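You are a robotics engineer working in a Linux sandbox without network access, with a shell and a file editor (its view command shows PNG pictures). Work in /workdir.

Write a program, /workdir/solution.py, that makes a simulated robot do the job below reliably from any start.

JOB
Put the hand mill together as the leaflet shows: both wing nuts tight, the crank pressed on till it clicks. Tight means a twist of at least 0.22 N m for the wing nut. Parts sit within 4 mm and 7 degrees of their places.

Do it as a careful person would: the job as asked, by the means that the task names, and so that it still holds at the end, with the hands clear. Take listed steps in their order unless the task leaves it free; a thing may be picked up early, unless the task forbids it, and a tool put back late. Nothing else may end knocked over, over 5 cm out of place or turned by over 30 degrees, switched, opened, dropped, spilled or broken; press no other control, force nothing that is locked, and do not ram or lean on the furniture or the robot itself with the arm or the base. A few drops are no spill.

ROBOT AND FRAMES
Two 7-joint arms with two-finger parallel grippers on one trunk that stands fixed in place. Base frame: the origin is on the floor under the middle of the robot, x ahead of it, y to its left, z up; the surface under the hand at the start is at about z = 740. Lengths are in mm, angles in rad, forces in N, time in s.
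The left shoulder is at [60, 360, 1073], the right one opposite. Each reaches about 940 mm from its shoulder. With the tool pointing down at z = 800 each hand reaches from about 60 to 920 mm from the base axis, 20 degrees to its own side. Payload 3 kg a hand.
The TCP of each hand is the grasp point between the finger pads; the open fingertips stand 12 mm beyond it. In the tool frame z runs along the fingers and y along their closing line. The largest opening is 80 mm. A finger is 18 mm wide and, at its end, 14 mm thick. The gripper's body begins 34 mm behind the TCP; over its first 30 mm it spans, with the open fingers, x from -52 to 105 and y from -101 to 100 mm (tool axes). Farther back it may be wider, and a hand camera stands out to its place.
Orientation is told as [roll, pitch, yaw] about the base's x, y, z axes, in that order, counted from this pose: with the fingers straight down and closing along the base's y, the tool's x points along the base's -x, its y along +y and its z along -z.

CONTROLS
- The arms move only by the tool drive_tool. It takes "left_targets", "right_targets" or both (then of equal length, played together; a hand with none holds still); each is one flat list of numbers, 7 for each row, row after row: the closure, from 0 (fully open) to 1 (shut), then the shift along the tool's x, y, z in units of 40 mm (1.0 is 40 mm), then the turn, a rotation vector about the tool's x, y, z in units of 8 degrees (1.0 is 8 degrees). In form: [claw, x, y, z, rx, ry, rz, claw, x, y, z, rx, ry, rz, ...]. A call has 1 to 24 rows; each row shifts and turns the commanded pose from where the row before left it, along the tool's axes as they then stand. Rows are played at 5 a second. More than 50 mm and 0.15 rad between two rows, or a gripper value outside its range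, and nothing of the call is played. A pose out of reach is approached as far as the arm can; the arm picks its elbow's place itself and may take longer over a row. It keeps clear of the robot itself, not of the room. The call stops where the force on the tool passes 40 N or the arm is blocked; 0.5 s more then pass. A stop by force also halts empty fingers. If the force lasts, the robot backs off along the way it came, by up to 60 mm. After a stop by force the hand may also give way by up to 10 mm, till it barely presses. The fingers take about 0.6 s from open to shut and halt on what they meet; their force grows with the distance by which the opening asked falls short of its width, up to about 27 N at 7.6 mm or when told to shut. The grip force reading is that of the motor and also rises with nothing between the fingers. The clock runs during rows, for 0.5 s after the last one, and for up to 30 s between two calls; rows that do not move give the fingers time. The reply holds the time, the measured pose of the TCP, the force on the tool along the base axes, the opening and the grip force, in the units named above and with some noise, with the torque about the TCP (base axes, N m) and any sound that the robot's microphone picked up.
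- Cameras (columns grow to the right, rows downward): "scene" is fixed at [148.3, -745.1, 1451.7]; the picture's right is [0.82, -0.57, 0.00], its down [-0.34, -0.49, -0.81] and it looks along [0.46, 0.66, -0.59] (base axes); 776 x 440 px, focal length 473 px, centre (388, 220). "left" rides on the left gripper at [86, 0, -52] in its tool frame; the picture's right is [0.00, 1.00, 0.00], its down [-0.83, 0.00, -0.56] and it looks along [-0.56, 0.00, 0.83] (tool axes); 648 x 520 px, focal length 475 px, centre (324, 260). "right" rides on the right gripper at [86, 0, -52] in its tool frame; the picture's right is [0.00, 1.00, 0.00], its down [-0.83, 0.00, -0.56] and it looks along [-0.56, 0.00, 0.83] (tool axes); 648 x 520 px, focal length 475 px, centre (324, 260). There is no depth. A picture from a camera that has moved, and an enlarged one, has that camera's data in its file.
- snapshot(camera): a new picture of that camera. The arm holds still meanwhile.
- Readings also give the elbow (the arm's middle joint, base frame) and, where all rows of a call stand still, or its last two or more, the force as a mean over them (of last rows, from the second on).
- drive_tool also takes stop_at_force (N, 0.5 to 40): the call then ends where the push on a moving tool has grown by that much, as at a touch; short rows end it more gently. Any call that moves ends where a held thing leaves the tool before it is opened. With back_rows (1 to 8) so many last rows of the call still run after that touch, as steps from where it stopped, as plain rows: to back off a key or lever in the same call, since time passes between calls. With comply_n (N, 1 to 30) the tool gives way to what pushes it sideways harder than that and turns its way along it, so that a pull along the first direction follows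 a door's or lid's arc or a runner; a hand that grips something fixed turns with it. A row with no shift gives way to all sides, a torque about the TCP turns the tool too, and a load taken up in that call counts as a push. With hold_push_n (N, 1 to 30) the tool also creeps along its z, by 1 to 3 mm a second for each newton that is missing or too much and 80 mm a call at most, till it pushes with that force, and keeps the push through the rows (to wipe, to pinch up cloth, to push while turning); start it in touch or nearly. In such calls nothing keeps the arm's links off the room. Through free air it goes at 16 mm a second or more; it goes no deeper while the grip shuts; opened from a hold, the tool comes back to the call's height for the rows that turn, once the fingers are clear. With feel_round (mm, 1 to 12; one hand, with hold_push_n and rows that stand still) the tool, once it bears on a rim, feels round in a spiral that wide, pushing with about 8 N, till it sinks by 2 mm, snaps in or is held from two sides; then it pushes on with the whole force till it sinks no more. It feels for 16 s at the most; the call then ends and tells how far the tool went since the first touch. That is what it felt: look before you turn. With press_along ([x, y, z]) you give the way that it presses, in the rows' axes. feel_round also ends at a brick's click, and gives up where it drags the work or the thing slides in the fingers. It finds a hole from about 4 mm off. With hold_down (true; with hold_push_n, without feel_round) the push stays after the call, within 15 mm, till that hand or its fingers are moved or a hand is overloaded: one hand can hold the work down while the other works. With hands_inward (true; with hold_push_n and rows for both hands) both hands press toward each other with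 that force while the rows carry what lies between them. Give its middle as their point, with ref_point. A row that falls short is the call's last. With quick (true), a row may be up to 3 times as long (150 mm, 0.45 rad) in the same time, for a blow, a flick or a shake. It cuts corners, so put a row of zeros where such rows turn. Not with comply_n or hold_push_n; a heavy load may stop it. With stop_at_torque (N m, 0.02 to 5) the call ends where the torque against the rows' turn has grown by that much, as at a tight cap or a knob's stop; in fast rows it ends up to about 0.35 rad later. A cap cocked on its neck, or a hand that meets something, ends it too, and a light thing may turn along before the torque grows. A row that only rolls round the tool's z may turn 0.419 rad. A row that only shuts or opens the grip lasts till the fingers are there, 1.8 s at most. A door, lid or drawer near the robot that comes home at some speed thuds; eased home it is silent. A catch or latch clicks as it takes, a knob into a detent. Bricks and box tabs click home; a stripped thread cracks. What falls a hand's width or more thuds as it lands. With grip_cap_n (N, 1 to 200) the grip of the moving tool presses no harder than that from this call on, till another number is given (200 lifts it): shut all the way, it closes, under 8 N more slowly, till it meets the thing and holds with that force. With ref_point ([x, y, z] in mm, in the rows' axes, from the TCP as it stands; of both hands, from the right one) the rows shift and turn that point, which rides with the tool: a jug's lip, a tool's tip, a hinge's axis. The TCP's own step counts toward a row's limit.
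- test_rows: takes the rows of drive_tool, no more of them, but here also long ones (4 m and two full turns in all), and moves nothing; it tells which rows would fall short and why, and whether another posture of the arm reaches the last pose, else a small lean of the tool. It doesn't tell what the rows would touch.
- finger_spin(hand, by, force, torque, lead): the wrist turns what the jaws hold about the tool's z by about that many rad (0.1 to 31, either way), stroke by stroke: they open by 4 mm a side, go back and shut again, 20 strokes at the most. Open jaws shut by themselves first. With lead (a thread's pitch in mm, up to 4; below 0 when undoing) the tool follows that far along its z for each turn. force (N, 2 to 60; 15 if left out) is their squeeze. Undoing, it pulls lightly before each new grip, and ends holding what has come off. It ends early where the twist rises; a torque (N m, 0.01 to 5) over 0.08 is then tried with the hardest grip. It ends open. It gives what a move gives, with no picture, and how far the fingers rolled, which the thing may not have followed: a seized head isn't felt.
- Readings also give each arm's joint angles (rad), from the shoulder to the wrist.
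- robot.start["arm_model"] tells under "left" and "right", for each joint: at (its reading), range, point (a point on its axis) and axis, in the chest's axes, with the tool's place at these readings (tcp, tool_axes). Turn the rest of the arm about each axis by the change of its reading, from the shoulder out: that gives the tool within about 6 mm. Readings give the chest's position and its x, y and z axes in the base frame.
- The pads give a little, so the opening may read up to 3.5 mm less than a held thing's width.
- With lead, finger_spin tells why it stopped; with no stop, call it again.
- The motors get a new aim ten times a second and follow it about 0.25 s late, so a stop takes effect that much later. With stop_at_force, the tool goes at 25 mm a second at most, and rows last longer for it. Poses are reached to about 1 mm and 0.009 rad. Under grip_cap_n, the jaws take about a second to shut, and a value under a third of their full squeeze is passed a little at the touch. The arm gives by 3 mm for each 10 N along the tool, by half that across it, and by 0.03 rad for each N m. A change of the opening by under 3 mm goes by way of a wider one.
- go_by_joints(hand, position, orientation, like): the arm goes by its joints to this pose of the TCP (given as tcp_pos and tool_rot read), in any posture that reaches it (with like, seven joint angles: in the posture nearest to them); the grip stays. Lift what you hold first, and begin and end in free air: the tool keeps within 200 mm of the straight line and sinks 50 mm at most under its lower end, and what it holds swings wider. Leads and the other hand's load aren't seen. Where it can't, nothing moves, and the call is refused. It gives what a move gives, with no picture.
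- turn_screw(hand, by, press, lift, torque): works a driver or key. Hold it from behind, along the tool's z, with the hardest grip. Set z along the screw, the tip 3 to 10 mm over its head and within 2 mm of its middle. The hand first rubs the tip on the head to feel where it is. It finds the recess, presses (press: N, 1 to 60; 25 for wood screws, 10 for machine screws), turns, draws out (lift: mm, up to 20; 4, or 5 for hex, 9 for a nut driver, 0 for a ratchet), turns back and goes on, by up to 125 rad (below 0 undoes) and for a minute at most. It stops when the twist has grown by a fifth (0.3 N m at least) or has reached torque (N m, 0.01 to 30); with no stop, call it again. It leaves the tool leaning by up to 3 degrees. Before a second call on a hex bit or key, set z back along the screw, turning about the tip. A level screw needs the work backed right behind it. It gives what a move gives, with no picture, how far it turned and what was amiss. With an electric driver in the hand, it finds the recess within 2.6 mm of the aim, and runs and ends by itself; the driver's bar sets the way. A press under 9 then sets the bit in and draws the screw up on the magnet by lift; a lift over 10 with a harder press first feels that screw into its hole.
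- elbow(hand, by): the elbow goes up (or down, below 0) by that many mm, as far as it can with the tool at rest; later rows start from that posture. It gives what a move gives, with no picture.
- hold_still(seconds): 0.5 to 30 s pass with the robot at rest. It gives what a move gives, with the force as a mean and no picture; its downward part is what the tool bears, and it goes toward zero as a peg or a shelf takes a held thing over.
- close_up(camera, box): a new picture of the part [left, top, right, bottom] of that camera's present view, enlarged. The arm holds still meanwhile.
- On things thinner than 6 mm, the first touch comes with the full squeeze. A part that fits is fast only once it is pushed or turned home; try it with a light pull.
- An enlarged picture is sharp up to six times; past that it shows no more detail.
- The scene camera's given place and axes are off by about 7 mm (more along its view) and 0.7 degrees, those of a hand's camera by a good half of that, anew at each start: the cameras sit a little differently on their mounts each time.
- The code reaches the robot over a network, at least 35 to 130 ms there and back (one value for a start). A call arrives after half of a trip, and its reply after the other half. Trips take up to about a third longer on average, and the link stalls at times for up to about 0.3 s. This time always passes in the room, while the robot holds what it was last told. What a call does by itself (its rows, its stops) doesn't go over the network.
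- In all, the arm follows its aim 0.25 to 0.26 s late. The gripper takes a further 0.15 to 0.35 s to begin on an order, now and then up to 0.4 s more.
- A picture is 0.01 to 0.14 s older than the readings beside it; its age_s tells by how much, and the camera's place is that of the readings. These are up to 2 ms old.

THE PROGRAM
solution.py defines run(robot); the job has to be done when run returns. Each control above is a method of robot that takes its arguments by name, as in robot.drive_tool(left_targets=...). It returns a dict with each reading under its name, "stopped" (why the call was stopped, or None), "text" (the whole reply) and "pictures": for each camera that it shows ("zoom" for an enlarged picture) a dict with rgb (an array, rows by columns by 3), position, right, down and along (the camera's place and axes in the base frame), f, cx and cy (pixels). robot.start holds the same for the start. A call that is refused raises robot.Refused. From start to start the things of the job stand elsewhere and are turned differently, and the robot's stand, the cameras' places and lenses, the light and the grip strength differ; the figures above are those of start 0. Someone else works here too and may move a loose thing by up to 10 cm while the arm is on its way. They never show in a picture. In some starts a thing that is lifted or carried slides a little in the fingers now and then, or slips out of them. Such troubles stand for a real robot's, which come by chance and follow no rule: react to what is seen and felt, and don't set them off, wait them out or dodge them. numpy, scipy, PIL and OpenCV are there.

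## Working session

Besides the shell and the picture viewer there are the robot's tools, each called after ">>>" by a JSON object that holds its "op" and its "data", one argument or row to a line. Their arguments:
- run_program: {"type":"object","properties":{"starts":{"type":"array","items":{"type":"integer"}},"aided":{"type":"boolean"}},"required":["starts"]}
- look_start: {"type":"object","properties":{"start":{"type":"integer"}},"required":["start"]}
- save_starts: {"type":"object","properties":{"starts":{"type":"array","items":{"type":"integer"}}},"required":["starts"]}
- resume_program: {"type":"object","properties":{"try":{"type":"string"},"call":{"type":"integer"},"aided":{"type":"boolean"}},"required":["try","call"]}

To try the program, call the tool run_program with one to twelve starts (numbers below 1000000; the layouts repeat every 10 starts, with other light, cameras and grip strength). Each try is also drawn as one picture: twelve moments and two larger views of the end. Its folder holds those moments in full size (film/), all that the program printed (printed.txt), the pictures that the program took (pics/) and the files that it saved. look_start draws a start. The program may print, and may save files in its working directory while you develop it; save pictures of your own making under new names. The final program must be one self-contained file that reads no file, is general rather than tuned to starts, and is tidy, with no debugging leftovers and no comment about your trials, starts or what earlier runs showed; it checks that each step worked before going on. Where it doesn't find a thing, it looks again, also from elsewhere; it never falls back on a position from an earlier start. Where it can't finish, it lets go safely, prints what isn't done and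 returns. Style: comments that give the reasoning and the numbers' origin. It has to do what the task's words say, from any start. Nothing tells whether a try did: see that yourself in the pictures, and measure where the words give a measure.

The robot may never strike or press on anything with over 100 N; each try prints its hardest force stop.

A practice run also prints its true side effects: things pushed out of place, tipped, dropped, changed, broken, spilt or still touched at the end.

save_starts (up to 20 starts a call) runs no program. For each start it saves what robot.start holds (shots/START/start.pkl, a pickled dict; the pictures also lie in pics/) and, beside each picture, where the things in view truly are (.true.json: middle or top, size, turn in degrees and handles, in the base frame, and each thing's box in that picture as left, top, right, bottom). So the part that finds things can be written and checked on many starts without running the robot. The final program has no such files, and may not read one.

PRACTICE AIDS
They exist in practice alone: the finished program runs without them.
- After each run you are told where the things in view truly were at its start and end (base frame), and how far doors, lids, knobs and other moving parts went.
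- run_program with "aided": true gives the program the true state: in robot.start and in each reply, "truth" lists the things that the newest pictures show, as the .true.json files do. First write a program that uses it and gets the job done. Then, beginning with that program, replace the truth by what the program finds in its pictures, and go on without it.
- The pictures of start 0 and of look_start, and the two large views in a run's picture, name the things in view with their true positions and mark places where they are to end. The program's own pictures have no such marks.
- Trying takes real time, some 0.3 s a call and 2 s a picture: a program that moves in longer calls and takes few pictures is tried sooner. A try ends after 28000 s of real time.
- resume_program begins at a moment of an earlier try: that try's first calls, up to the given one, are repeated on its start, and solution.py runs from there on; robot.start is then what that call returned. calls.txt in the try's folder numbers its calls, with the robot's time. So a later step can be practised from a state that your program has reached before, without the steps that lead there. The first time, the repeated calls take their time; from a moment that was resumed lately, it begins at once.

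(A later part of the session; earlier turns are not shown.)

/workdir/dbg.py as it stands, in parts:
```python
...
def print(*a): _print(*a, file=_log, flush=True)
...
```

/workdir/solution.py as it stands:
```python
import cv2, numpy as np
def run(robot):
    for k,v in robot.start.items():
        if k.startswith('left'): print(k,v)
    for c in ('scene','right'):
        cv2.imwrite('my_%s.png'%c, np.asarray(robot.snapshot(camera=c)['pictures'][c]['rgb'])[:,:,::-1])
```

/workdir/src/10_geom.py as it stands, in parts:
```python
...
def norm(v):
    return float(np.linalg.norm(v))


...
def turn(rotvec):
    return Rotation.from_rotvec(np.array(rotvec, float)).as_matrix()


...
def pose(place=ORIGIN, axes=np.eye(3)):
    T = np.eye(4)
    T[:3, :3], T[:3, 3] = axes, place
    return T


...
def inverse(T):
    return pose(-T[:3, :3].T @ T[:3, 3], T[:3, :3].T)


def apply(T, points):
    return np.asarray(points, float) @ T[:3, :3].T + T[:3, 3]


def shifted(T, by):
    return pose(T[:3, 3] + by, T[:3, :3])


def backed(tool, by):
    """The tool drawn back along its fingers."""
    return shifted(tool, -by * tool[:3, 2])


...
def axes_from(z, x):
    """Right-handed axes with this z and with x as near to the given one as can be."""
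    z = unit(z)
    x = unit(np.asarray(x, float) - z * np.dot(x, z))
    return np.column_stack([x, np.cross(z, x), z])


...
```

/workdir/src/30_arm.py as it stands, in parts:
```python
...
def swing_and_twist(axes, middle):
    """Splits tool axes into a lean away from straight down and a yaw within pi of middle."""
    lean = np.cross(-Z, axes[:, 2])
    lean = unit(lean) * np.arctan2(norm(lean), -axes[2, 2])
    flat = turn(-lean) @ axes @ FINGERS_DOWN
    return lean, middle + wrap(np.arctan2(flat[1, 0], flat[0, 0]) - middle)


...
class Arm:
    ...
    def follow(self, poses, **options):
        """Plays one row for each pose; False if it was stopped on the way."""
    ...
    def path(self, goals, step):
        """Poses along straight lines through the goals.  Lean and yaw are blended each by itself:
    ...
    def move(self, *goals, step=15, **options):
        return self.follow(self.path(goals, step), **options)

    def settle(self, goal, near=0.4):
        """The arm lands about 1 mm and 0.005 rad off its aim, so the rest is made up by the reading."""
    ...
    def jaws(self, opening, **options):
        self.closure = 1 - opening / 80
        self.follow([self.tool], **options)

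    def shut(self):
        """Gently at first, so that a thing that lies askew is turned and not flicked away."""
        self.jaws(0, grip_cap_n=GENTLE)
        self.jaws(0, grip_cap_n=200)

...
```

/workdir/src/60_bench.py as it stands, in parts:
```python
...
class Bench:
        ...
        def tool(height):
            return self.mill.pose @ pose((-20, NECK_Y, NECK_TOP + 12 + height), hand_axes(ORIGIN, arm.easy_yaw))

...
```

View /workdir/m.jpg

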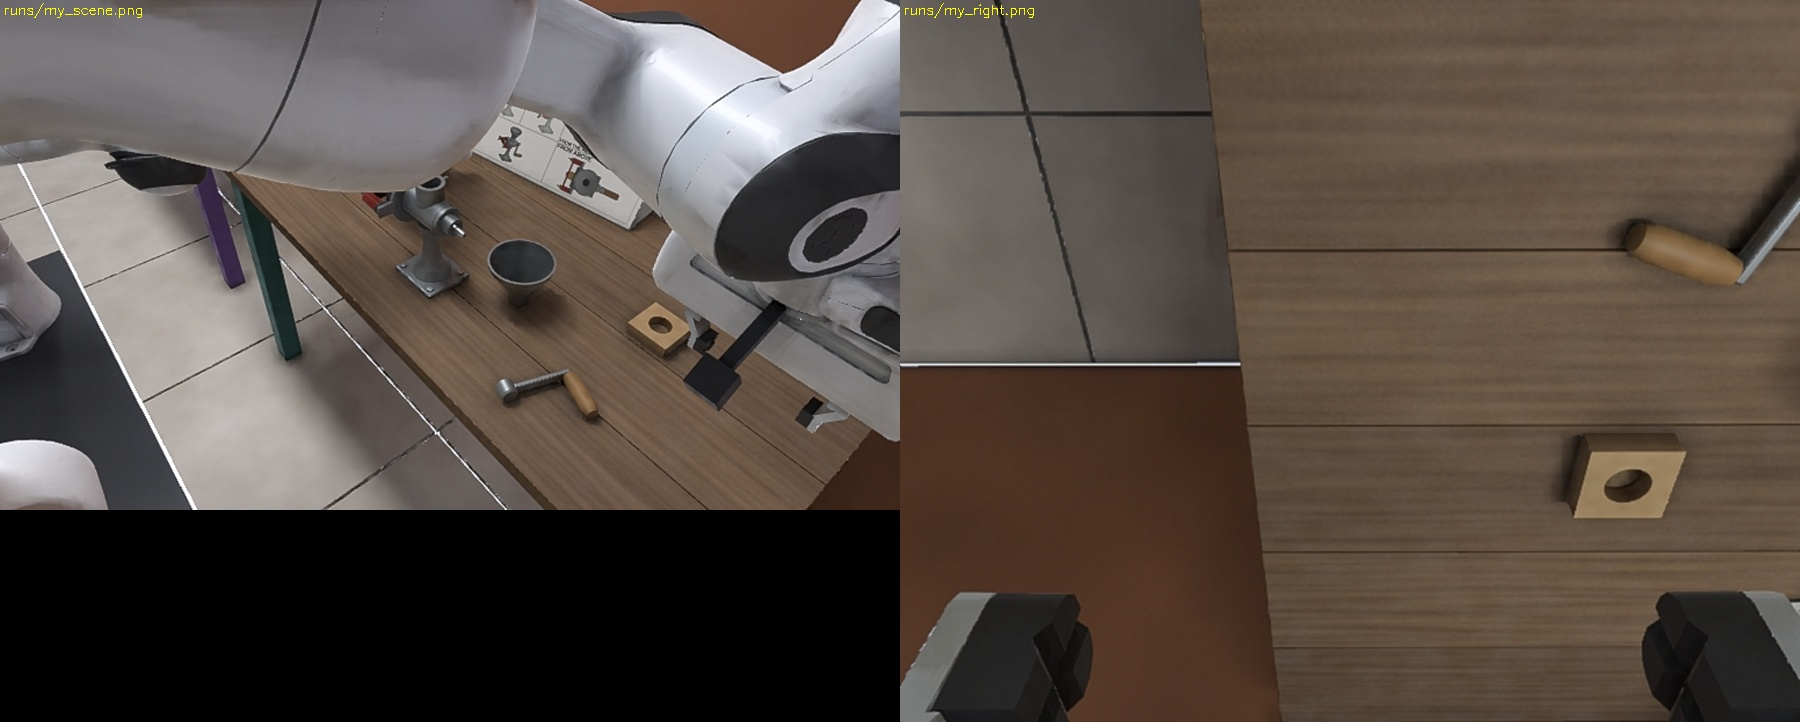

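```bash
cd /workdir && cat > probe_nut.py <<'E'
import pickle
def run(robot):
    np.set_printoptions(precision=1,suppress=True)
    rd=dict(robot.start); rd['arm_model']={'left':{'point':[[60,360,0]]}}; rd['pictures']=robot.snapshot(camera='left')['pictures']
    a=Arm(robot,'left',rd)
    def truth():
        t=[t for t in robot.snapshot(camera='left')['truth'] if 'nut' in t['name']]
        return min(t,key=lambda t:norm(vec(*t['centre'])-a.tool[:3,3])) if t else None
    t=truth(); c=vec(*t['centre']); print(t['centre'],t['yaw'],a.tool[:3,3])
    axes=a.tool[:3,:3]
    if SPAN:
        _,yaw=swing_and_twist(axes,a.easy_yaw); axes=turn(Z*(np.pi/2 if yaw<-1.1 else -np.pi/2))@axes
    T=pose((*c[:2],754),axes); a.jaws(48 if SPAN else 30)
    a.move(backed(T,35)); a.settle(backed(T,35)); a.move(T,step=5); a.settle(T); a.shut()
    goal=pose(T[:3,3]+(-60,-60,150),axes_from(-Y,Z))
    poses=a.path([backed(T,20),shifted(T,Z*70),goal],14)
    for i in range(0,len(poses),4):
        a.follow(poses[i:i+4]); t=truth()
        print(a.readings['time_s'],a.opening,a.readings['stopped'],t and (apply(inverse(a.tool),t['centre']),t['tilt']))
    for i in range(8):
        a.move(shifted(goal,X*40*(i%2))); t=truth()
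        print(a.readings['time_s'],a.opening,a.readings['stopped'],t and (apply(inverse(a.tool),t['centre']),t['tilt']))
E
(cat src/*.py; echo "SPAN=0"; cat probe_nut.py) > solution.py
```

```text
(no output)
```

>>> {"op": "resume_program", "data": {
  "try": "037_start79",
  "call": 308,
  "aided": true
}}

```text
start 79: the program ran to its end; ended at 414 s after 45 calls; force stops 0; side effects: none; picture: runs/039_start79/film.png
truly, at the start (base frame, mm): mill auger middle [591.0, 399.0, 758.0], turned 4.0 degrees; eared grinding plate middle [910.0, 378.0, 787.0], turned 0.0 degrees; hubbed grinding plate middle [910.0, 453.0, 786.0], turned 121.0 degrees; mill bridge middle [633.0, 252.0, 750.0], turned 104.0 degrees; mill hopper middle [722.0, -117.0, 782.0], turned -27.0 degrees; wing nut middle [646.0, 119.0, 751.0], turned 12.0 degrees; wing nut middle [820.0, 315.0, 751.0], turned -98.0 degrees; mill crank middle [609.0, -293.0, 752.0], turned 160.0 degrees
truly, at the end (base frame, mm): mill auger middle [650.0, 21.0, 879.0], turned 2.0 degrees; eared grinding plate middle [650.0, 74.0, 879.0], turned 84.0 degrees; hubbed grinding plate middle [650.0, 91.0, 878.0], turned 0.0 degrees; mill bridge middle [650.0, 98.0, 879.0], turned 90.0 degrees; mill hopper middle [722.0, -117.0, 782.0], turned -27.0 degrees; mill crank middle [609.0, -293.0, 752.0], turned 160.0 degrees; leaflet middle [1077.0, 102.0, 873.0], turned -83.0 degrees
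[820.0, 315.0, 751.0] -98.0 [821.6 315.6 799.1]
395.1 14.3 None (array([ 0.8, -0.3,  2.9]), 0)
397.2 0.0 stopped in row 4 (left hand): the held thing left the tool; the commanded pose is now the measured one (array([-26.6,  -5.1,  80.9]), 0)
398.8 0.0 None (array([-84.4, -17.7,  71.5]), 0)
400.4 0.0 None (array([-129.1,  -36.5,   30.7]), 0)
402.1 0.0 None (array([-152.4,  -55.3,  -39.4]), 0)
403.1 0.0 None (array([-153.5,  -63.3,  -59.1]), 0)
404.0 0.0 None (array([-152.9,  -61.4,  -59. ]), 0)
405.4 0.0 None (array([-151.9,  -23. ,  -60.8]), 0)
406.7 0.0 None (array([-153.6,  -61.9,  -56.4]), 0)
408.1 0.0 None (array([-153. ,  -20. ,  -59.5]), 0)
409.4 0.0 None (array([-153.6,  -62.5,  -58.4]), 0)
410.8 0.0 None (array([-153. ,  -22. ,  -59.4]), 0)
412.1 0.0 None (array([-152.4,  -62.3,  -59.3]), 0)
413.5 0.0 None (array([-152.3,  -21.9,  -59. ]), 0)
```

```bash
cd /workdir && (cat src/*.py; echo "SPAN=1"; cat probe_nut.py) > solution.py
```

```text
(no output)
```

>>> {"op": "resume_program", "data": {
  "try": "037_start79",
  "call": 308,
  "aided": true
}}

```text
start 79: the program ran to its end; ended at 419 s after 47 calls; force stops 0; side effects: none; picture: runs/040_start79/film.png
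truly, at the start (base frame, mm): mill auger middle [591.0, 399.0, 758.0], turned 4.0 degrees; eared grinding plate middle [910.0, 378.0, 787.0], turned 0.0 degrees; hubbed grinding plate middle [910.0, 453.0, 786.0], turned 121.0 degrees; mill bridge middle [633.0, 252.0, 750.0], turned 104.0 degrees; mill hopper middle [722.0, -117.0, 782.0], turned -27.0 degrees; wing nut middle [646.0, 119.0, 751.0], turned 12.0 degrees; wing nut middle [820.0, 315.0, 751.0], turned -98.0 degrees; mill crank middle [609.0, -293.0, 752.0], turned 160.0 degrees
truly, at the end (base frame, mm): mill auger middle [650.0, 21.0, 879.0], turned 2.0 degrees; eared grinding plate middle [650.0, 74.0, 879.0], turned 84.0 degrees; hubbed grinding plate middle [650.0, 91.0, 878.0], turned 0.0 degrees; mill bridge middle [650.0, 98.0, 879.0], turned 90.0 degrees; mill hopper middle [722.0, -117.0, 782.0], turned -27.0 degrees; mill crank middle [609.0, -293.0, 752.0], turned 160.0 degrees; leaflet middle [1077.0, 102.0, 873.0], turned -83.0 degrees
[820.0, 315.0, 751.0] -98.0 [821.8 315.4 799.3]
398.5 0.0 stopped in row 4 (left hand): the held thing left the tool; the commanded pose is now the measured one (array([ 1. ,  2.8, 47.7]), 0)
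400.1 0.0 None (array([-4. , 18.4, 78.3]), 0)
401.8 0.0 None (array([-32.4,  48.5,  78.7]), 0)
403.3 0.0 None (array([-76.9,  58.9,  64.1]), 0)
404.9 0.0 None None
406.5 0.0 None None
408.1 0.0 None None
409.2 0.0 None None
410.5 0.0 None None
411.9 0.0 None None
413.4 0.0 None None
414.8 0.0 None None
416.1 0.0 None None
417.4 0.0 None None
418.8 0.0 None None
```

```bash
cd /workdir && ls && wc -l src/*.py && cat mk.sh && cat src/10_geom.py src/20_shape.py
```

```text
c1.py
dbg.py
dev.py
e1.py
e2.py
e3.py
e4.py
e5.py
ed.py
f1.py
f2.py
f3.py
f4.py
f5.py
f6.py
f7.py
fitdev.py
kin.py
lib0.py
log.txt
m.jpg
mk.sh
mont.py
nutdrops.py
off.py
old_shape.py
pics
probe_nut.py
quick.py
runs
shots
sl.py
slips.py
solution.py
src
src_027
src_033
start0
t1.py
t10.py
t11.py
t12.py
t13.py
t14.py
t15.py
t16.py
t17.py
t18.py
t2.py
t3.py
t4.py
t5.py
t6.py
t7.py
t8.py
t9.py
tv.py
v
verbose.py
x.py
xlib.py
  105 src/10_geom.py
  133 src/20_shape.py
  119 src/25_parts.py
  223 src/27_grips.py
  138 src/30_arm.py
  270 src/40_vision.py
   79 src/50_room.py
  373 src/60_bench.py
  298 src/70_job.py
 1738 total
cd /workdir; if [ "$1" = final ]; then cat src/*.py > solution.py; else cat src/*.py dbg.py $1 > solution.py; fi; python3 -c "exec(open('solution.py').read())"
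import contextlib
import copy
import functools
import itertools
import re

import cv2
import numpy as np
from scipy.spatial import cKDTree
from scipy.spatial.transform import Rotation

# ----------------------------------------------------------------------------
# Geometry.  Millimetres and radians; a pose is a 4 x 4 matrix.
# ----------------------------------------------------------------------------
X, Y, Z = np.eye(3)
ORIGIN = np.zeros(3)
FINGERS_DOWN = np.diag([-1.0, 1.0, -1.0])  # the tool's axes at roll, pitch, yaw 0


def vec(*numbers):
    return np.array(numbers, float)


def norm(v):
    return float(np.linalg.norm(v))


def unit(v):
    v = np.asarray(v, float)
    return v / np.maximum(np.linalg.norm(v, axis=-1, keepdims=True), 1e-12)


def turn(rotvec):
    return Rotation.from_rotvec(np.array(rotvec, float)).as_matrix()


def turn_vector(matrix):
    return Rotation.from_matrix(matrix).as_rotvec()


def pose(place=ORIGIN, axes=np.eye(3)):
    T = np.eye(4)
    T[:3, :3], T[:3, 3] = axes, place
    return T


def squared_up(T):
    """T without the rounding errors that pile up in its axes."""
    return pose(T[:3, 3], turn(turn_vector(T[:3, :3])))


def inverse(T):
    return pose(-T[:3, :3].T @ T[:3, 3], T[:3, :3].T)


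def apply(T, points):
    return np.asarray(points, float) @ T[:3, :3].T + T[:3, 3]


def shifted(T, by):
    return pose(T[:3, 3] + by, T[:3, :3])


def backed(tool, by):
    """The tool drawn back along its fingers."""
    return shifted(tool, -by * tool[:3, 2])


def rolled(T, angle):
    """T turned about its own y, which is the axis of the mill and of every part."""
    return T @ pose(ORIGIN, turn(Y * angle))


def distance(A, B):
    return norm(A[:3, 3] - B[:3, 3])


def turn_between(A, B):
    return norm(turn_vector(A[:3, :3].T @ B[:3, :3]))


def angle_between(a, b):
    return float(np.arctan2(norm(np.cross(a, b)), np.dot(a, b)))


def tilt_of(T):
    """How far a part's axis is from upright."""
    return angle_between(T[:3, 1], Z)


def nudge(six):
    """The pose that shifts by six[:3] and turns by six[3:]."""
    return pose(six[:3], turn(six[3:]))


def axes_from(z, x):
    """Right-handed axes with this z and with x as near to the given one as can be."""
    z = unit(z)
    x = unit(np.asarray(x, float) - z * np.dot(x, z))
    return np.column_stack([x, np.cross(z, x), z])


def wrap(angle, period=2 * np.pi):
    return (angle + period / 2) % period - period / 2


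# ----------------------------------------------------------------------------
# Shapes: turned solids and slabs, with the edges that they show to a camera.
# ----------------------------------------------------------------------------
def circle(origin, frame, radius, height, count):
    angle = np.arange(count) * 2 * np.pi / count
    return origin + np.column_stack([radius * np.cos(angle), radius * np.sin(angle), 0 * angle + height]) @ frame.T


class Shape:
    def __init__(self, colour="grey"):
        self.cones, self.rings, self.slabs, self.lines = [], [], [], []
        self.lumps = []  # (colour, corners) of convex pieces, for silhouettes
        self.skin = np.zeros((0, 3))  # points on the surface, for clearances
        self.colour = colour

    def paint(self, colour):
        """Sets the colour of the pieces that are added next."""
        self.colour = colour
        return self

    def middle(self):
        return (self.skin.min(0) + self.skin.max(0)) / 2

    def size(self):
        return 2 * np.linalg.norm(self.skin - self.middle, axis=1).max()

    def cover(self, points):
        """Adds skin points; of those that share a 5 mm cell, one is enough."""
        points = np.vstack([self.skin, points])
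        self.skin = points[np.unique(np.round(points / 5), axis=0, return_index=True)[1]]

    def turned(self, origin, axis, profile, edges=True):
        """Adds a solid of revolution; profile: (radius, height), anticlockwise round the material."""
        origin, axis, profile = vec(*origin), vec(*axis), np.array(profile, float)
        frame = axes_from(axis, X if abs(axis[0]) < 0.9 else Y)
        steps = np.diff(profile, axis=0)
        normals = unit(np.column_stack([steps[:, 1], -steps[:, 0]]))
        for a, b, normal in zip(profile, profile[1:], normals):
            self.cones.append((origin, frame, a, b, normal, edges))
            if normal[0] > 0:
                self.lumps.append((self.colour, np.vstack([circle(origin, frame, *end, 16) for end in (a, b)])))
            self.cover(np.vstack([circle(origin, frame, r, h, int(r) + 6)
                                  for r, h in np.linspace(a, b, int(norm(b - a) / 6) + 2)]))
        closed = np.allclose(profile[0], profile[-1])
        for i in range(0 if closed else 1, len(normals)):
            # A bend of under 30 degrees shows no crease.
            if edges and profile[i, 0] > 0 and normals[i - 1] @ normals[i] < 0.87:
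                self.rings.append((origin, frame, profile[i], unit(normals[i - 1] + normals[i])))
        return self

    def rod(self, origin, axis, radius, start, end, bore=0.0, edges=True):
        profile = [(bore, start), (radius, start), (radius, end), (bore, end)]
        return self.turned(origin, axis, profile + profile[:1] if bore else profile, edges)

    def slab(self, corners, thickness, edges=True):
        """Adds a convex polygon, given by its corners, drawn out to both sides."""
        corners = np.array(corners, float)
        sides = np.roll(corners, -1, axis=0) - corners
        face = unit(np.cross(sides[0], sides[1]))
        outs, half = unit(np.cross(sides, face)), face * thickness / 2
        normals = np.vstack([outs, face, -face])
        spots = np.vstack([corners, corners[0] + half, corners[0] - half])
        self.slabs.append((normals, (normals * spots).sum(1)))
        self.lumps.append((self.colour, np.vstack([corners - half, corners + half])))
        step = max(5, np.abs(sides).max() / 20)
        rim = np.vstack([np.linspace(c, c + s, int(norm(s) / step) + 2) for c, s in zip(corners, sides)])
        inward = np.linspace(rim, corners.mean(0), int(np.abs(sides).max() / step / 2) + 1).reshape(-1, 3)
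        self.cover(np.vstack([inward - half, inward + half]))
        for i, corner in enumerate(corners if edges else ()):
            self.lines.append((corner - half, corner + half, unit(outs[i - 1] + outs[i])))
            for s in (-1, 1):
                self.lines.append((corner + s * half, corner + sides[i] + s * half, unit(outs[i] + s * face)))
        return self

    def box(self, low, high, edges=True):
        (x0, y0, z0), (x1, y1, z1) = low, high
        z = (z0 + z1) / 2
        return self.slab([(x0, y0, z), (x1, y0, z), (x1, y1, z), (x0, y1, z)], abs(z1 - z0), edges)

    def outline(self, eye, spacing):
        """Points on the creases and on the outlines seen from eye: place, tangent, outward way."""
        parts, lines = [], list(self.lines)
        for origin, frame, (r, h), out in self.rings:
            radial = circle(np.zeros(3), frame, 1, 0, max(12, int(2 * np.pi * r / spacing)))
            parts.append((origin + r * radial + h * frame[:, 2], np.cross(frame[:, 2], radial),
                          out[0] * radial + out[1] * frame[:, 2]))
        for origin, frame, a, b, normal, edges in self.cones:
            if not edges or normal[0] < 0.3:
                continue
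            e = (eye - origin) @ frame
            grazing = (a[0] - normal[1] * (e[2] - a[1]) / normal[0]) / max(np.hypot(*e[:2]), 1e-6)
            for side in (-1, 1) if abs(grazing) < 1 else ():
                angle = np.arctan2(e[1], e[0]) + side * np.arccos(grazing)
                radial = frame @ vec(np.cos(angle), np.sin(angle), 0)
                lines.append((*(origin + r * radial + h * frame[:, 2] for r, h in (a, b)),
                              normal[0] * radial + normal[1] * frame[:, 2]))
        for a, b, out in lines:
            count = int(norm(b - a) / spacing)
            if count:
                share = (np.arange(count)[:, None] + 0.5) / count
                parts.append((a + share * (b - a), np.tile(unit(b - a), (count, 1)),
                              np.tile(out, (count, 1))))
        return [np.vstack(column) for column in zip(*parts)]

    def hides(self, points, eye):
        """Which of the points have some of this shape between them and the eye."""
        hidden = np.zeros(len(points), bool)
        rays = eye - points
        with np.errstate(all="ignore"):
            for origin, frame, a, b, _, _ in self.cones:
                p, d = (points - origin) @ frame, rays @ frame
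                if abs(a[1] - b[1]) < 1e-6:
                    t = (a[1] - p[:, 2]) / d[:, 2]
                    r = np.hypot(p[:, 0] + t * d[:, 0], p[:, 1] + t * d[:, 1])
                    hidden |= (t > 0) & (t < 1) & ((r - a[0]) * (r - b[0]) <= 0)
                    continue
                slope = (b[0] - a[0]) / (b[1] - a[1])
                r, dr = a[0] + slope * (p[:, 2] - a[1]), slope * d[:, 2]
                qa = d[:, 0] ** 2 + d[:, 1] ** 2 - dr ** 2
                qb = p[:, 0] * d[:, 0] + p[:, 1] * d[:, 1] - r * dr
                root = np.sqrt(qb ** 2 - qa * (p[:, 0] ** 2 + p[:, 1] ** 2 - r ** 2))
                for t in ((-qb - root) / qa, (-qb + root) / qa):
                    h = p[:, 2] + t * d[:, 2]
                    hidden |= (t > 0) & (t < 1) & ((h - a[1]) * (h - b[1]) <= 0)
            for normals, offsets in self.slabs:
                rate = rays @ normals.T
                t = (offsets - points @ normals.T) / rate
                enter, leave = np.where(rate < 0, t, -np.inf).max(1), np.where(rate >= 0, t, np.inf).min(1)
                hidden |= (enter < leave) & (leave > 0) & (enter < 1)
        return hidden
```

```bash
cd /workdir && cat src/25_parts.py src/27_grips.py
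```

```text
# ----------------------------------------------------------------------------
# The mill and its parts.  Sizes were measured in enlarged pictures.
# The mill's frame lies in the middle of its flange: y along the studs, z up.
# A part's frame has y along its axis; it goes on towards -y.
# ----------------------------------------------------------------------------
AXIS_HEIGHT = 140  # of the mill's axis over the table
STUD_X = 60
NECK_Y, NECK_TOP = -48, 52.2
UPRIGHT = turn(X * np.pi / 2)  # stands a part's axis on end


def mill_shape():
    shape = Shape().turned(ORIGIN, Y, [
        (7.3, -109.8), (15, -109.8), (15, -91.4), (26, -91.4), (26, -6), (45.8, -6), (45.8, 0),
        (19, 0), (19, -85), (7.3, -85), (7.3, -109.8)])
    shape.rod((0, NECK_Y, 0), Z, 23, 5, NECK_TOP, bore=17.3)
    for side in (-1, 1):
        shape.rod((side * STUD_X, 0, 0), Y, 3, -2, 59)
        shape.box((side * 40, -8, -11), (side * 72, -0.3, 11), edges=False)
    shape.turned((0, -39, 0), Z, [(32, -129), (18, -105), (15, -70), (19, -20)], edges=False)
    return shape.box((-45, -84, -AXIS_HEIGHT), (45, 6, -129), edges=False)


def auger_shape():
    shape = Shape().turned(ORIGIN, Y, [
        (0, 0), (3.3, 0), (5.5, 2.2), (5.5, 17.3), (6.9, 19.3), (6.9, 47), (13.9, 47), (13.9, 50), (0, 50)])
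    shape.rod(ORIGIN, Y, 17, 53, 127, edges=False)  # stands for the helix, whose turn is not known
    return shape.turned(ORIGIN, Y, [(0, 127), (18, 127), (18, 130), (7.9, 130), (7.9, 163.7), (5.6, 166), (0, 166)])


def eared_shape():
    shape = Shape().rod(ORIGIN, Y, 45, -3.5, 3.5, bore=20)
    for side in (-1, 1):
        shape.rod((side * STUD_X, 0, 0), Y, 10.6, -3.5, 3.5, bore=3.5)
        shape.box((side * 40, -3.4, -6), (side * 55, 3.4, 6), edges=False)
    return shape


def hubbed_shape():
    shape = Shape().rod(ORIGIN, Y, 44, 0, 7, bore=8.4).paint("brass")
    return shape.turned(ORIGIN, Y, [(16, 7), (16, 28), (8.4, 28), (8.4, 7)])


def bridge_shape():
    shape = Shape("red").box((-55, 31, -9), (55, 37.9, 9)).rod(ORIGIN, Y, 9, 37, 42)
    for side in (-1, 1):
        shape.rod((side * STUD_X, 0, 0), Y, 10, 0, 38, bore=3.4)
    return shape


def nut_shape():
    shape = Shape("brass").rod(ORIGIN, Y, 7.5, 0, 9.5, bore=3.3)
    for side in (-1, 1):
        wing = [(5.1, 0.5), (17.7, 9.5), (17.7, 21), (11, 21), (5.1, 9.5)]
        shape.slab([(0, y, side * r) for r, y in wing], 3.3)
    return shape


def crank_shape():
    shape = Shape().turned(ORIGIN, Y, [(0, 18), (5.8, 18), (5.8, 0), (13.2, 0), (13.2, 19), (10.3, 22), (0, 22)])
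    shape.box((10, 6, -5), (98, 15, 5)).paint("wood")
    return shape.turned((95, 0, 0), Y, [(0, 15), (8.8, 15), (12.2, 29.5), (12.2, 75), (8.8, 85), (0, 85)])


def hopper_shape():
    return Shape().turned(ORIGIN, Y, [
        (14.3, 0), (16.8, 0), (16.8, 22), (54, 77.5), (54, 85), (50.4, 85), (50.4, 76), (14.3, 19), (14.3, 0)])


def leaflet_shape():
    shape = Shape().slab([(0, -211, 0), (0, 211, 0), (151, 211, 261), (151, -211, 261)], 3)
    return shape.box((0, -211, 0), (170, 211, 2), edges=False)


def hand_boxes(opening):
    """The hand as boxes (low, high) in its tool frame: pads, fingers, body, camera, wrist."""
    gap = opening / 2
    boxes = [((-9.5, gap, -12), (9.5, gap + 14.5, 12)), ((-11, gap, -34), (11, gap + 26, -12))]
    boxes += [((x0, -y1, z0), (x1, -y0, z1)) for (x0, y0, z0), (x1, y1, z1) in boxes]
    boxes += [((-26, -101, -64), (26, 101, -35)), ((-34, -102, -105), (34, 102, -64)), ((-53, -22, -84), (0, 22, -41)),
              ((68, -20, -78), (92, 20, -41)), ((92, -20, -78), (106, 20, -52)), ((30, -10, -102), (80, 10, -58)),
              ((-46, -100, -150), (46, 100, -105)), ((-60, -60, -260), (60, 60, -150))]
    return np.array(boxes, float)


def hand_shape(opening, fingers_only=False):
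    shape = Shape()
    for low, high in hand_boxes(opening)[:4 if fingers_only else None]:
        shape.box(low, high, edges=False)
    return shape


class Thing:
    """Something on the table.  Its rests are the poses it can lie in, each with the period of
    its looks as it is turned about the vertical."""

    def __init__(self, name, shape, *rests):
        self.name, self.shape, self.rests = name, shape, rests
        self.pose = None

    @property
    def middle(self):
        return apply(self.pose, self.shape.middle)

    @property
    def bottom(self):
        return apply(self.pose, self.shape.skin)[:, 2].min()

    def at(self, T):
        """A copy at another pose."""
        other = copy.copy(self)
        other.pose = T
        return other


def resting(height, axes=np.eye(3), period=2 * np.pi):
    return pose(Z * height, axes), period

# ----------------------------------------------------------------------------
# How each part lies, is gripped and goes on.
# ----------------------------------------------------------------------------
class Grip:
    """The tool's pose in a part's frame, with the opening to come with and the width to be met.
    The part is mounted turned by roll about its axis; with no roll the grip only serves to move it.
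    For a low grip the fingertips go down till they touch the table."""

    def __init__(self, place, along, camera, opening, width, cost=0.0, roll=0.0, low=False):
        self.pose = pose(place, axes_from(along, camera))
        self.opening, self.width, self.cost, self.roll, self.low = opening, width, cost, roll, low


def leaning(angle, towards=-Y, down=-Z):
    return np.cos(angle) * down + np.sin(angle) * towards


def rolls(count, period=2 * np.pi):
    return [rolled(np.eye(4), angle) for angle in np.arange(count) * period / count]


BOTH = (-1, 1)


class Part(Thing):
    """A loose part.  Along its axis, counted from its home, it meets the mill at entry and is brought
    on to release (a stop up to leeway short of that will do), where the jaws open by slack.
    push is where its back is pushed home from there: (y, z, opening)."""
    side, push = "left", None
    twins = rolls(2)  # the turns that make no difference to it
    seats = rolls(1)  # the ways that it can sit on the mill
    falls = ()  # the further rests that it can come to when it falls
    watch = vec(0, 55, 0), np.pi / 2, 0.65, 350  # the other hand's view: target, heading, dip, reach
    hover = 70  # from this far back the grip's place is in the middle of the hand camera's picture
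    seen = 0.55  # share of its edges that must be met on the mill
    force = 5  # ends the sliding on; a good fit takes 1 to 2 N

    def __init__(self, name, shape, home, grips, *rests):
        super().__init__(name, shape, *rests)
        itself = Room([self.at(np.eye(4))], -np.inf)
        self.home, self.grips = home, [grip for grip in grips if itself.gap(grip.pose, grip.opening) > 0.5]
        self.on_mill = self.done = False
        self.last_seen = self.taken_from = None

    def ways_to_grip(self, to_mount):
        """Grips, each with that one of the part's like poses to which it belongs."""
        return [(grip, self.pose @ twin) for grip in self.grips for twin in self.twins
                if grip.roll is not None or not to_mount]

    def lifted(self, tool):
        """Straight up, which clears the rack's slots."""
        return shifted(tool, Z * 25)

    def to_set_down(self, hold):
        """How it is to be turned when it is set down."""
        return self.taken_from

    def settled(self, T):
        """The pose that it comes to when it is let go at T."""
        return T

    def lost(self):
        self.last_seen, self.pose, self.on_mill = self.at(self.pose), None, False


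class Auger(Part):
    twins, entry, release, leeway, slack, push, force = rolls(24), 132, 30, 12, 14, (166, 0, 0), 8

    def __init__(self):
        # Held at its last flight, so that most of it is in the housing when the fingers get there.
        grips = [Grip((0, 118, 0), leaning(lean), Y, 60, 36, abs(lean - 0.35)) for lean in (0.2, 0.35, 0.5)]
        grips += [Grip((0, y, 1), leaning(lean), way * Y, 55, 35, 1, None)
                  for y in (70, 110) for lean in (-0.8, -0.4, 0, 0.4, 0.8) for way in BOTH]
        super().__init__("auger", auger_shape(), pose((0, -132, 0)), grips, resting(18))


def in_rack(height):
    return resting(height, turn(-Z * 0.5), 1.0)


def face_pinch(y, spot, lean, way, opening):
    """A grip on a plate's faces, that far round from its top.  The hand has to lean to stretch
    to the rack, but the farther the spot is from the top, the more the plate is apt to swing."""
    return Grip((34 + 4 * spot) * leaning(spot, -X, Z) + Y * y, leaning(lean, X), way * X, opening, 7,
                spot - 0.3 + abs(lean - 0.7), 0 if way < 0 else None)


class EaredPlate(Part):
    # It is let go early, as the finger behind it needs room.
    entry, release, leeway, slack, push = 59.5, 36, 8, 8, (3.5, 0, 44)
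    twins = [T @ pose(ORIGIN, turn(Z * flip)) for T in rolls(2) for flip in (0, np.pi)]
    falls = resting(45, turn(Y * 0.61)), resting(3.5, UPRIGHT, np.pi)  # on its rim and an ear, or flat

    def __init__(self):
        grips = [face_pinch(0, spot, lean, way, 35) for way in BOTH
                 for spot, lean in ((0.3, 0.7), (0.3, 0.3), (0.3, -0.1), (0.95, 0.55), (0.95, 1.2))]
        for spot, lean in itertools.product((0, -0.5, 0.5, -1, 1), (0, -0.45, -0.75, 0.5)):  # between bore and rim
            out, round_ = turn(Y * spot) @ Z, turn(Y * spot) @ X
            grips.append(Grip(31.4 * out + 10 * Y, leaning(lean, round_, -Y), round_, 36, 27, 1, None if lean else np.pi))
        super().__init__("eared plate", eared_shape(), pose((0, 3.5, 0)), grips, in_rack(47.4))


class HubbedPlate(Part):
    twins, entry, release, leeway, slack, push = rolls(24), 27, 16.5, 2.5, 5, (28, 11, 0)
    falls = resting(28, UPRIGHT.T, 0.1), resting(0, UPRIGHT, 0.1), resting(44)  # on its hub, face or rim

    def __init__(self):
        grips = [face_pinch(3.5, 0.3, 0.7, way, 25) for way in BOTH]
        grips += [Grip((0, 23, 0), leaning(lean, Z, -Y), Z, 50, 32, 1, None if lean else 0) for lean in (0, -0.5, 0.55)]
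        super().__init__("hubbed plate", hubbed_shape(), pose((0, 7, 0)), grips, in_rack(46.4))


class Bridge(Part):
    # The far boss has a long lever on the fingers, hence the low force.
    entry, release, leeway, slack, push, force = 52.5, 8, 20, 8, (42, 0, 0), 4

    def __init__(self):
        # By a boss: behind the bar there is no room for a finger on the mill.
        grips = [Grip((side * STUD_X, 17, 5), leaning(lean), Y, 40, 19, lean + 0.2 * side)
                 for side in BOTH for lean in (0.17, 0.35, 0.5)]
        grips += [Grip((side * STUD_X, 19, 6), leaning(lean), way * Y, 36, 19, 1, None)
                  for side in BOTH for way in BOTH for lean in (-0.8, -0.5, 0, 0.5, 0.8)]
        grips += [Grip((x, 34.5, 6), leaning(lean, X), way * X, 30, 7, 1, None)
                  for x in (-30, 30) for way in BOTH for lean in (-0.8, -0.5, 0, 0.5, 0.8)]
        super().__init__("bridge", bridge_shape(), pose((0, 7, 0)), grips, resting(10))


class WingNut(Part):
    # It slides on till the thread begins, 6.5 mm from its seat; the thread's pitch is 1 mm.
    entry, release, leeway, slack, hover, force = 14.5, 3.5, 4.5, 13, 45, 4
    thread, seats = 6.5, rolls(6, np.pi)
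    seen = 0.7  # a bare stud and the bridge's boss alone meet up to 0.6 of its edges
    span = 48  # the opening that lets the fingers pass its wings
    rights_itself = 0.6  # rad of tilt; its weight, 8 mm up over a hub of radius 7.5, tips it over from 0.75 on
    # On its hub's side, where it can roll till a wing touches, or on both wings.
    falls = (*(resting(7.5, turn(Y * roll)) for roll in (1.23, 1.57, 1.91)),
             resting(10.9, turn(-X * 0.47) @ turn(Y * np.pi / 2)))

    def __init__(self, side):
        # By the hub, with the wings between the fingers.  Right under a stud, the hand only gets to the outer wing.
        grips = [Grip((0, 14, 0), -Y, Z, 30, 14)]
        grips += [Grip((0, 21, 18), leaning(lean, -Z, -Y), way * Z, 20, 3.3, 4, None)
                  for lean in (0.3, 0.55) for way in BOTH]
        super().__init__("wing nut", nut_shape(), pose((side * STUD_X, 45, 0)), grips, resting(0, UPRIGHT, np.pi))
        self.watch = vec(side * STUD_X, 60, 0), np.pi / 2, 0.8, 330

    def ways_to_grip(self, to_mount):
        return super().ways_to_grip(to_mount) + [(grip, self.pose) for grip in (() if to_mount else self.grips_all_round())]

    def grips_all_round(self):
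        """It is small enough to be taken from any side, as it must be from under the mill."""
        fallen = tilt_of(self.pose) > 0.3
        skin, heading = apply(self.pose, self.shape.skin), np.arctan2(self.pose[1, 2], self.pose[0, 2])
        for yaw, lean, aside in itertools.product(heading + np.arange(24) * np.pi / 12,
                                                  (-0.55, -0.5, -0.25, 0, 0.25, 0.5, 0.8), (0, -0.3, 0.3)):
            level = turn(Z * yaw)
            axes = level @ turn(Y * lean) @ turn(X * aside) @ FINGERS_DOWN
            across = skin @ level[:, 1]
            width = np.ptp(across)
            if fallen:
                # The pads' lowest edge goes to the wings, one of which may lie flat on the table.
                spot = vec(*apply(self.pose, (0, 15, 0))[:2], self.bottom)
                place = spot - axes @ vec(np.clip(-14 * lean, -7, 7), 0, 12)
                place += level[:, 1] * (across.min() + width / 2 - place @ level[:, 1])
            else:
                # As a last resort the camera goes down to the table and the fingers' very ends take it.
                place = vec(*self.middle[:2], self.bottom + 15) - (lean < -0.5) * width / 4 * level[:, 0]
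            tool = inverse(self.pose) @ pose(place, axes)
            # Gripped askew, it turns as the fingers shut; that is harmless only round its hub.
            hub, *others = np.abs(self.pose[:3, :3].T @ level[:, 1])
            cost = 1 + min(5 * (1 - hub), 20 * (1 - max(others))) + 3 * abs(aside) + (lean < -0.5)
            if fallen:
                cost += 5 * min(tilt_of(self.stood_up(inverse(tool))), self.rights_itself)
            yield Grip(tool[:3, 3], tool[:3, 2], tool[:3, 0], width + 13, width, cost, None, low=fallen)

    def stood_up(self, hold):
        """Its pose at that lean of the hand, of those that clear the table, which has it most upright."""
        lean = np.clip(np.arctan2(hold[0, 1], -hold[2, 1]), -0.5, 0.8)
        return pose(ORIGIN, turn(Y * lean) @ FINGERS_DOWN) @ hold

    def lifted(self, tool):
        """Back along the fingers, as the mill may be right over them."""
        return backed(tool, 20)

    def to_set_down(self, hold):
        T = self.stood_up(hold)
        return T if tilt_of(T) < self.rights_itself < tilt_of(self.taken_from) else self.taken_from

    def settled(self, T):
        if tilt_of(T) > self.rights_itself:
            return T
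        return pose((*T[:2, 3], self.at(T).bottom), turn(unit(np.cross(T[:3, 1], Z)) * tilt_of(T)) @ T[:3, :3])


class Crank(Part):
    # Its catch takes at 5 to 10 N.  The arm, the pads and the auger give way, so it is sent well past its home.
    side, twins, entry, release, leeway, slack, force = "right", rolls(1), 18, -10, 16, 16, 14
    watch = vec(20, -140, 0), -0.84, 0.84, 380
    seats = rolls(24)

    def __init__(self):
        # By the handle, whichever side is up.  The lean keeps the hand off the crank's arm when that hangs down.
        grips = [Grip((95, 58, 4 * up), leaning(0.42, down=-up * Z), Y, 45, 23.5, 0, roll)
                 for up, roll in ((1, 0), (-1, np.pi))]
        grips += [Grip((x, 10.5, 3 * up), leaning(lean, X, -up * Z), way * X, 35, 9, 1, None)
                  for x in (45, 65) for up in BOTH for way in BOTH for lean in (-0.8, -0.4, 0, 0.4, 0.8)]
        super().__init__("crank", crank_shape(), pose((0, -114, 0), turn(Z * np.pi)), grips,
                         resting(12.7), resting(12.7, turn(Y * np.pi)))


class Hopper(Part):
    side, twins, entry, release, leeway, slack = "right", rolls(24), 25.5, 0, 8, 17
    watch = vec(0, NECK_Y, 60), -0.97, 0.65, 330
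    seats = [np.eye(4), *(T @ pose((0, 0, -4), turn(X * 0.5)) for T in rolls(8))]  # home, or caught askew in the neck
    falls = resting(15.1, turn(X * 0.447)),  # on its side

    def __init__(self):
        # Its mouth is wider than the jaws, so it is pinched at the rim; on its side, also by the spout.
        grips = [Grip((0, 88, 52), -Y, -way * X, 20, 3.2, 0.2 * (way < 0)) for way in (1, -1)]
        grips += [Grip((0, 8, 6), leaning(lean, Y), way * Y, 50, 33.6, 1, None) for lean, way in ((0.1, -1), (0.45, 1))]
        grips += [Grip((0, 90, 52), leaning(side * 0.6, X, -Y), way * X, 20, 3.2, 2, None) for side in BOTH for way in BOTH]
        super().__init__("hopper", hopper_shape(), pose((0, NECK_Y, 26.5), UPRIGHT), grips, resting(0, UPRIGHT, 0.1))
```

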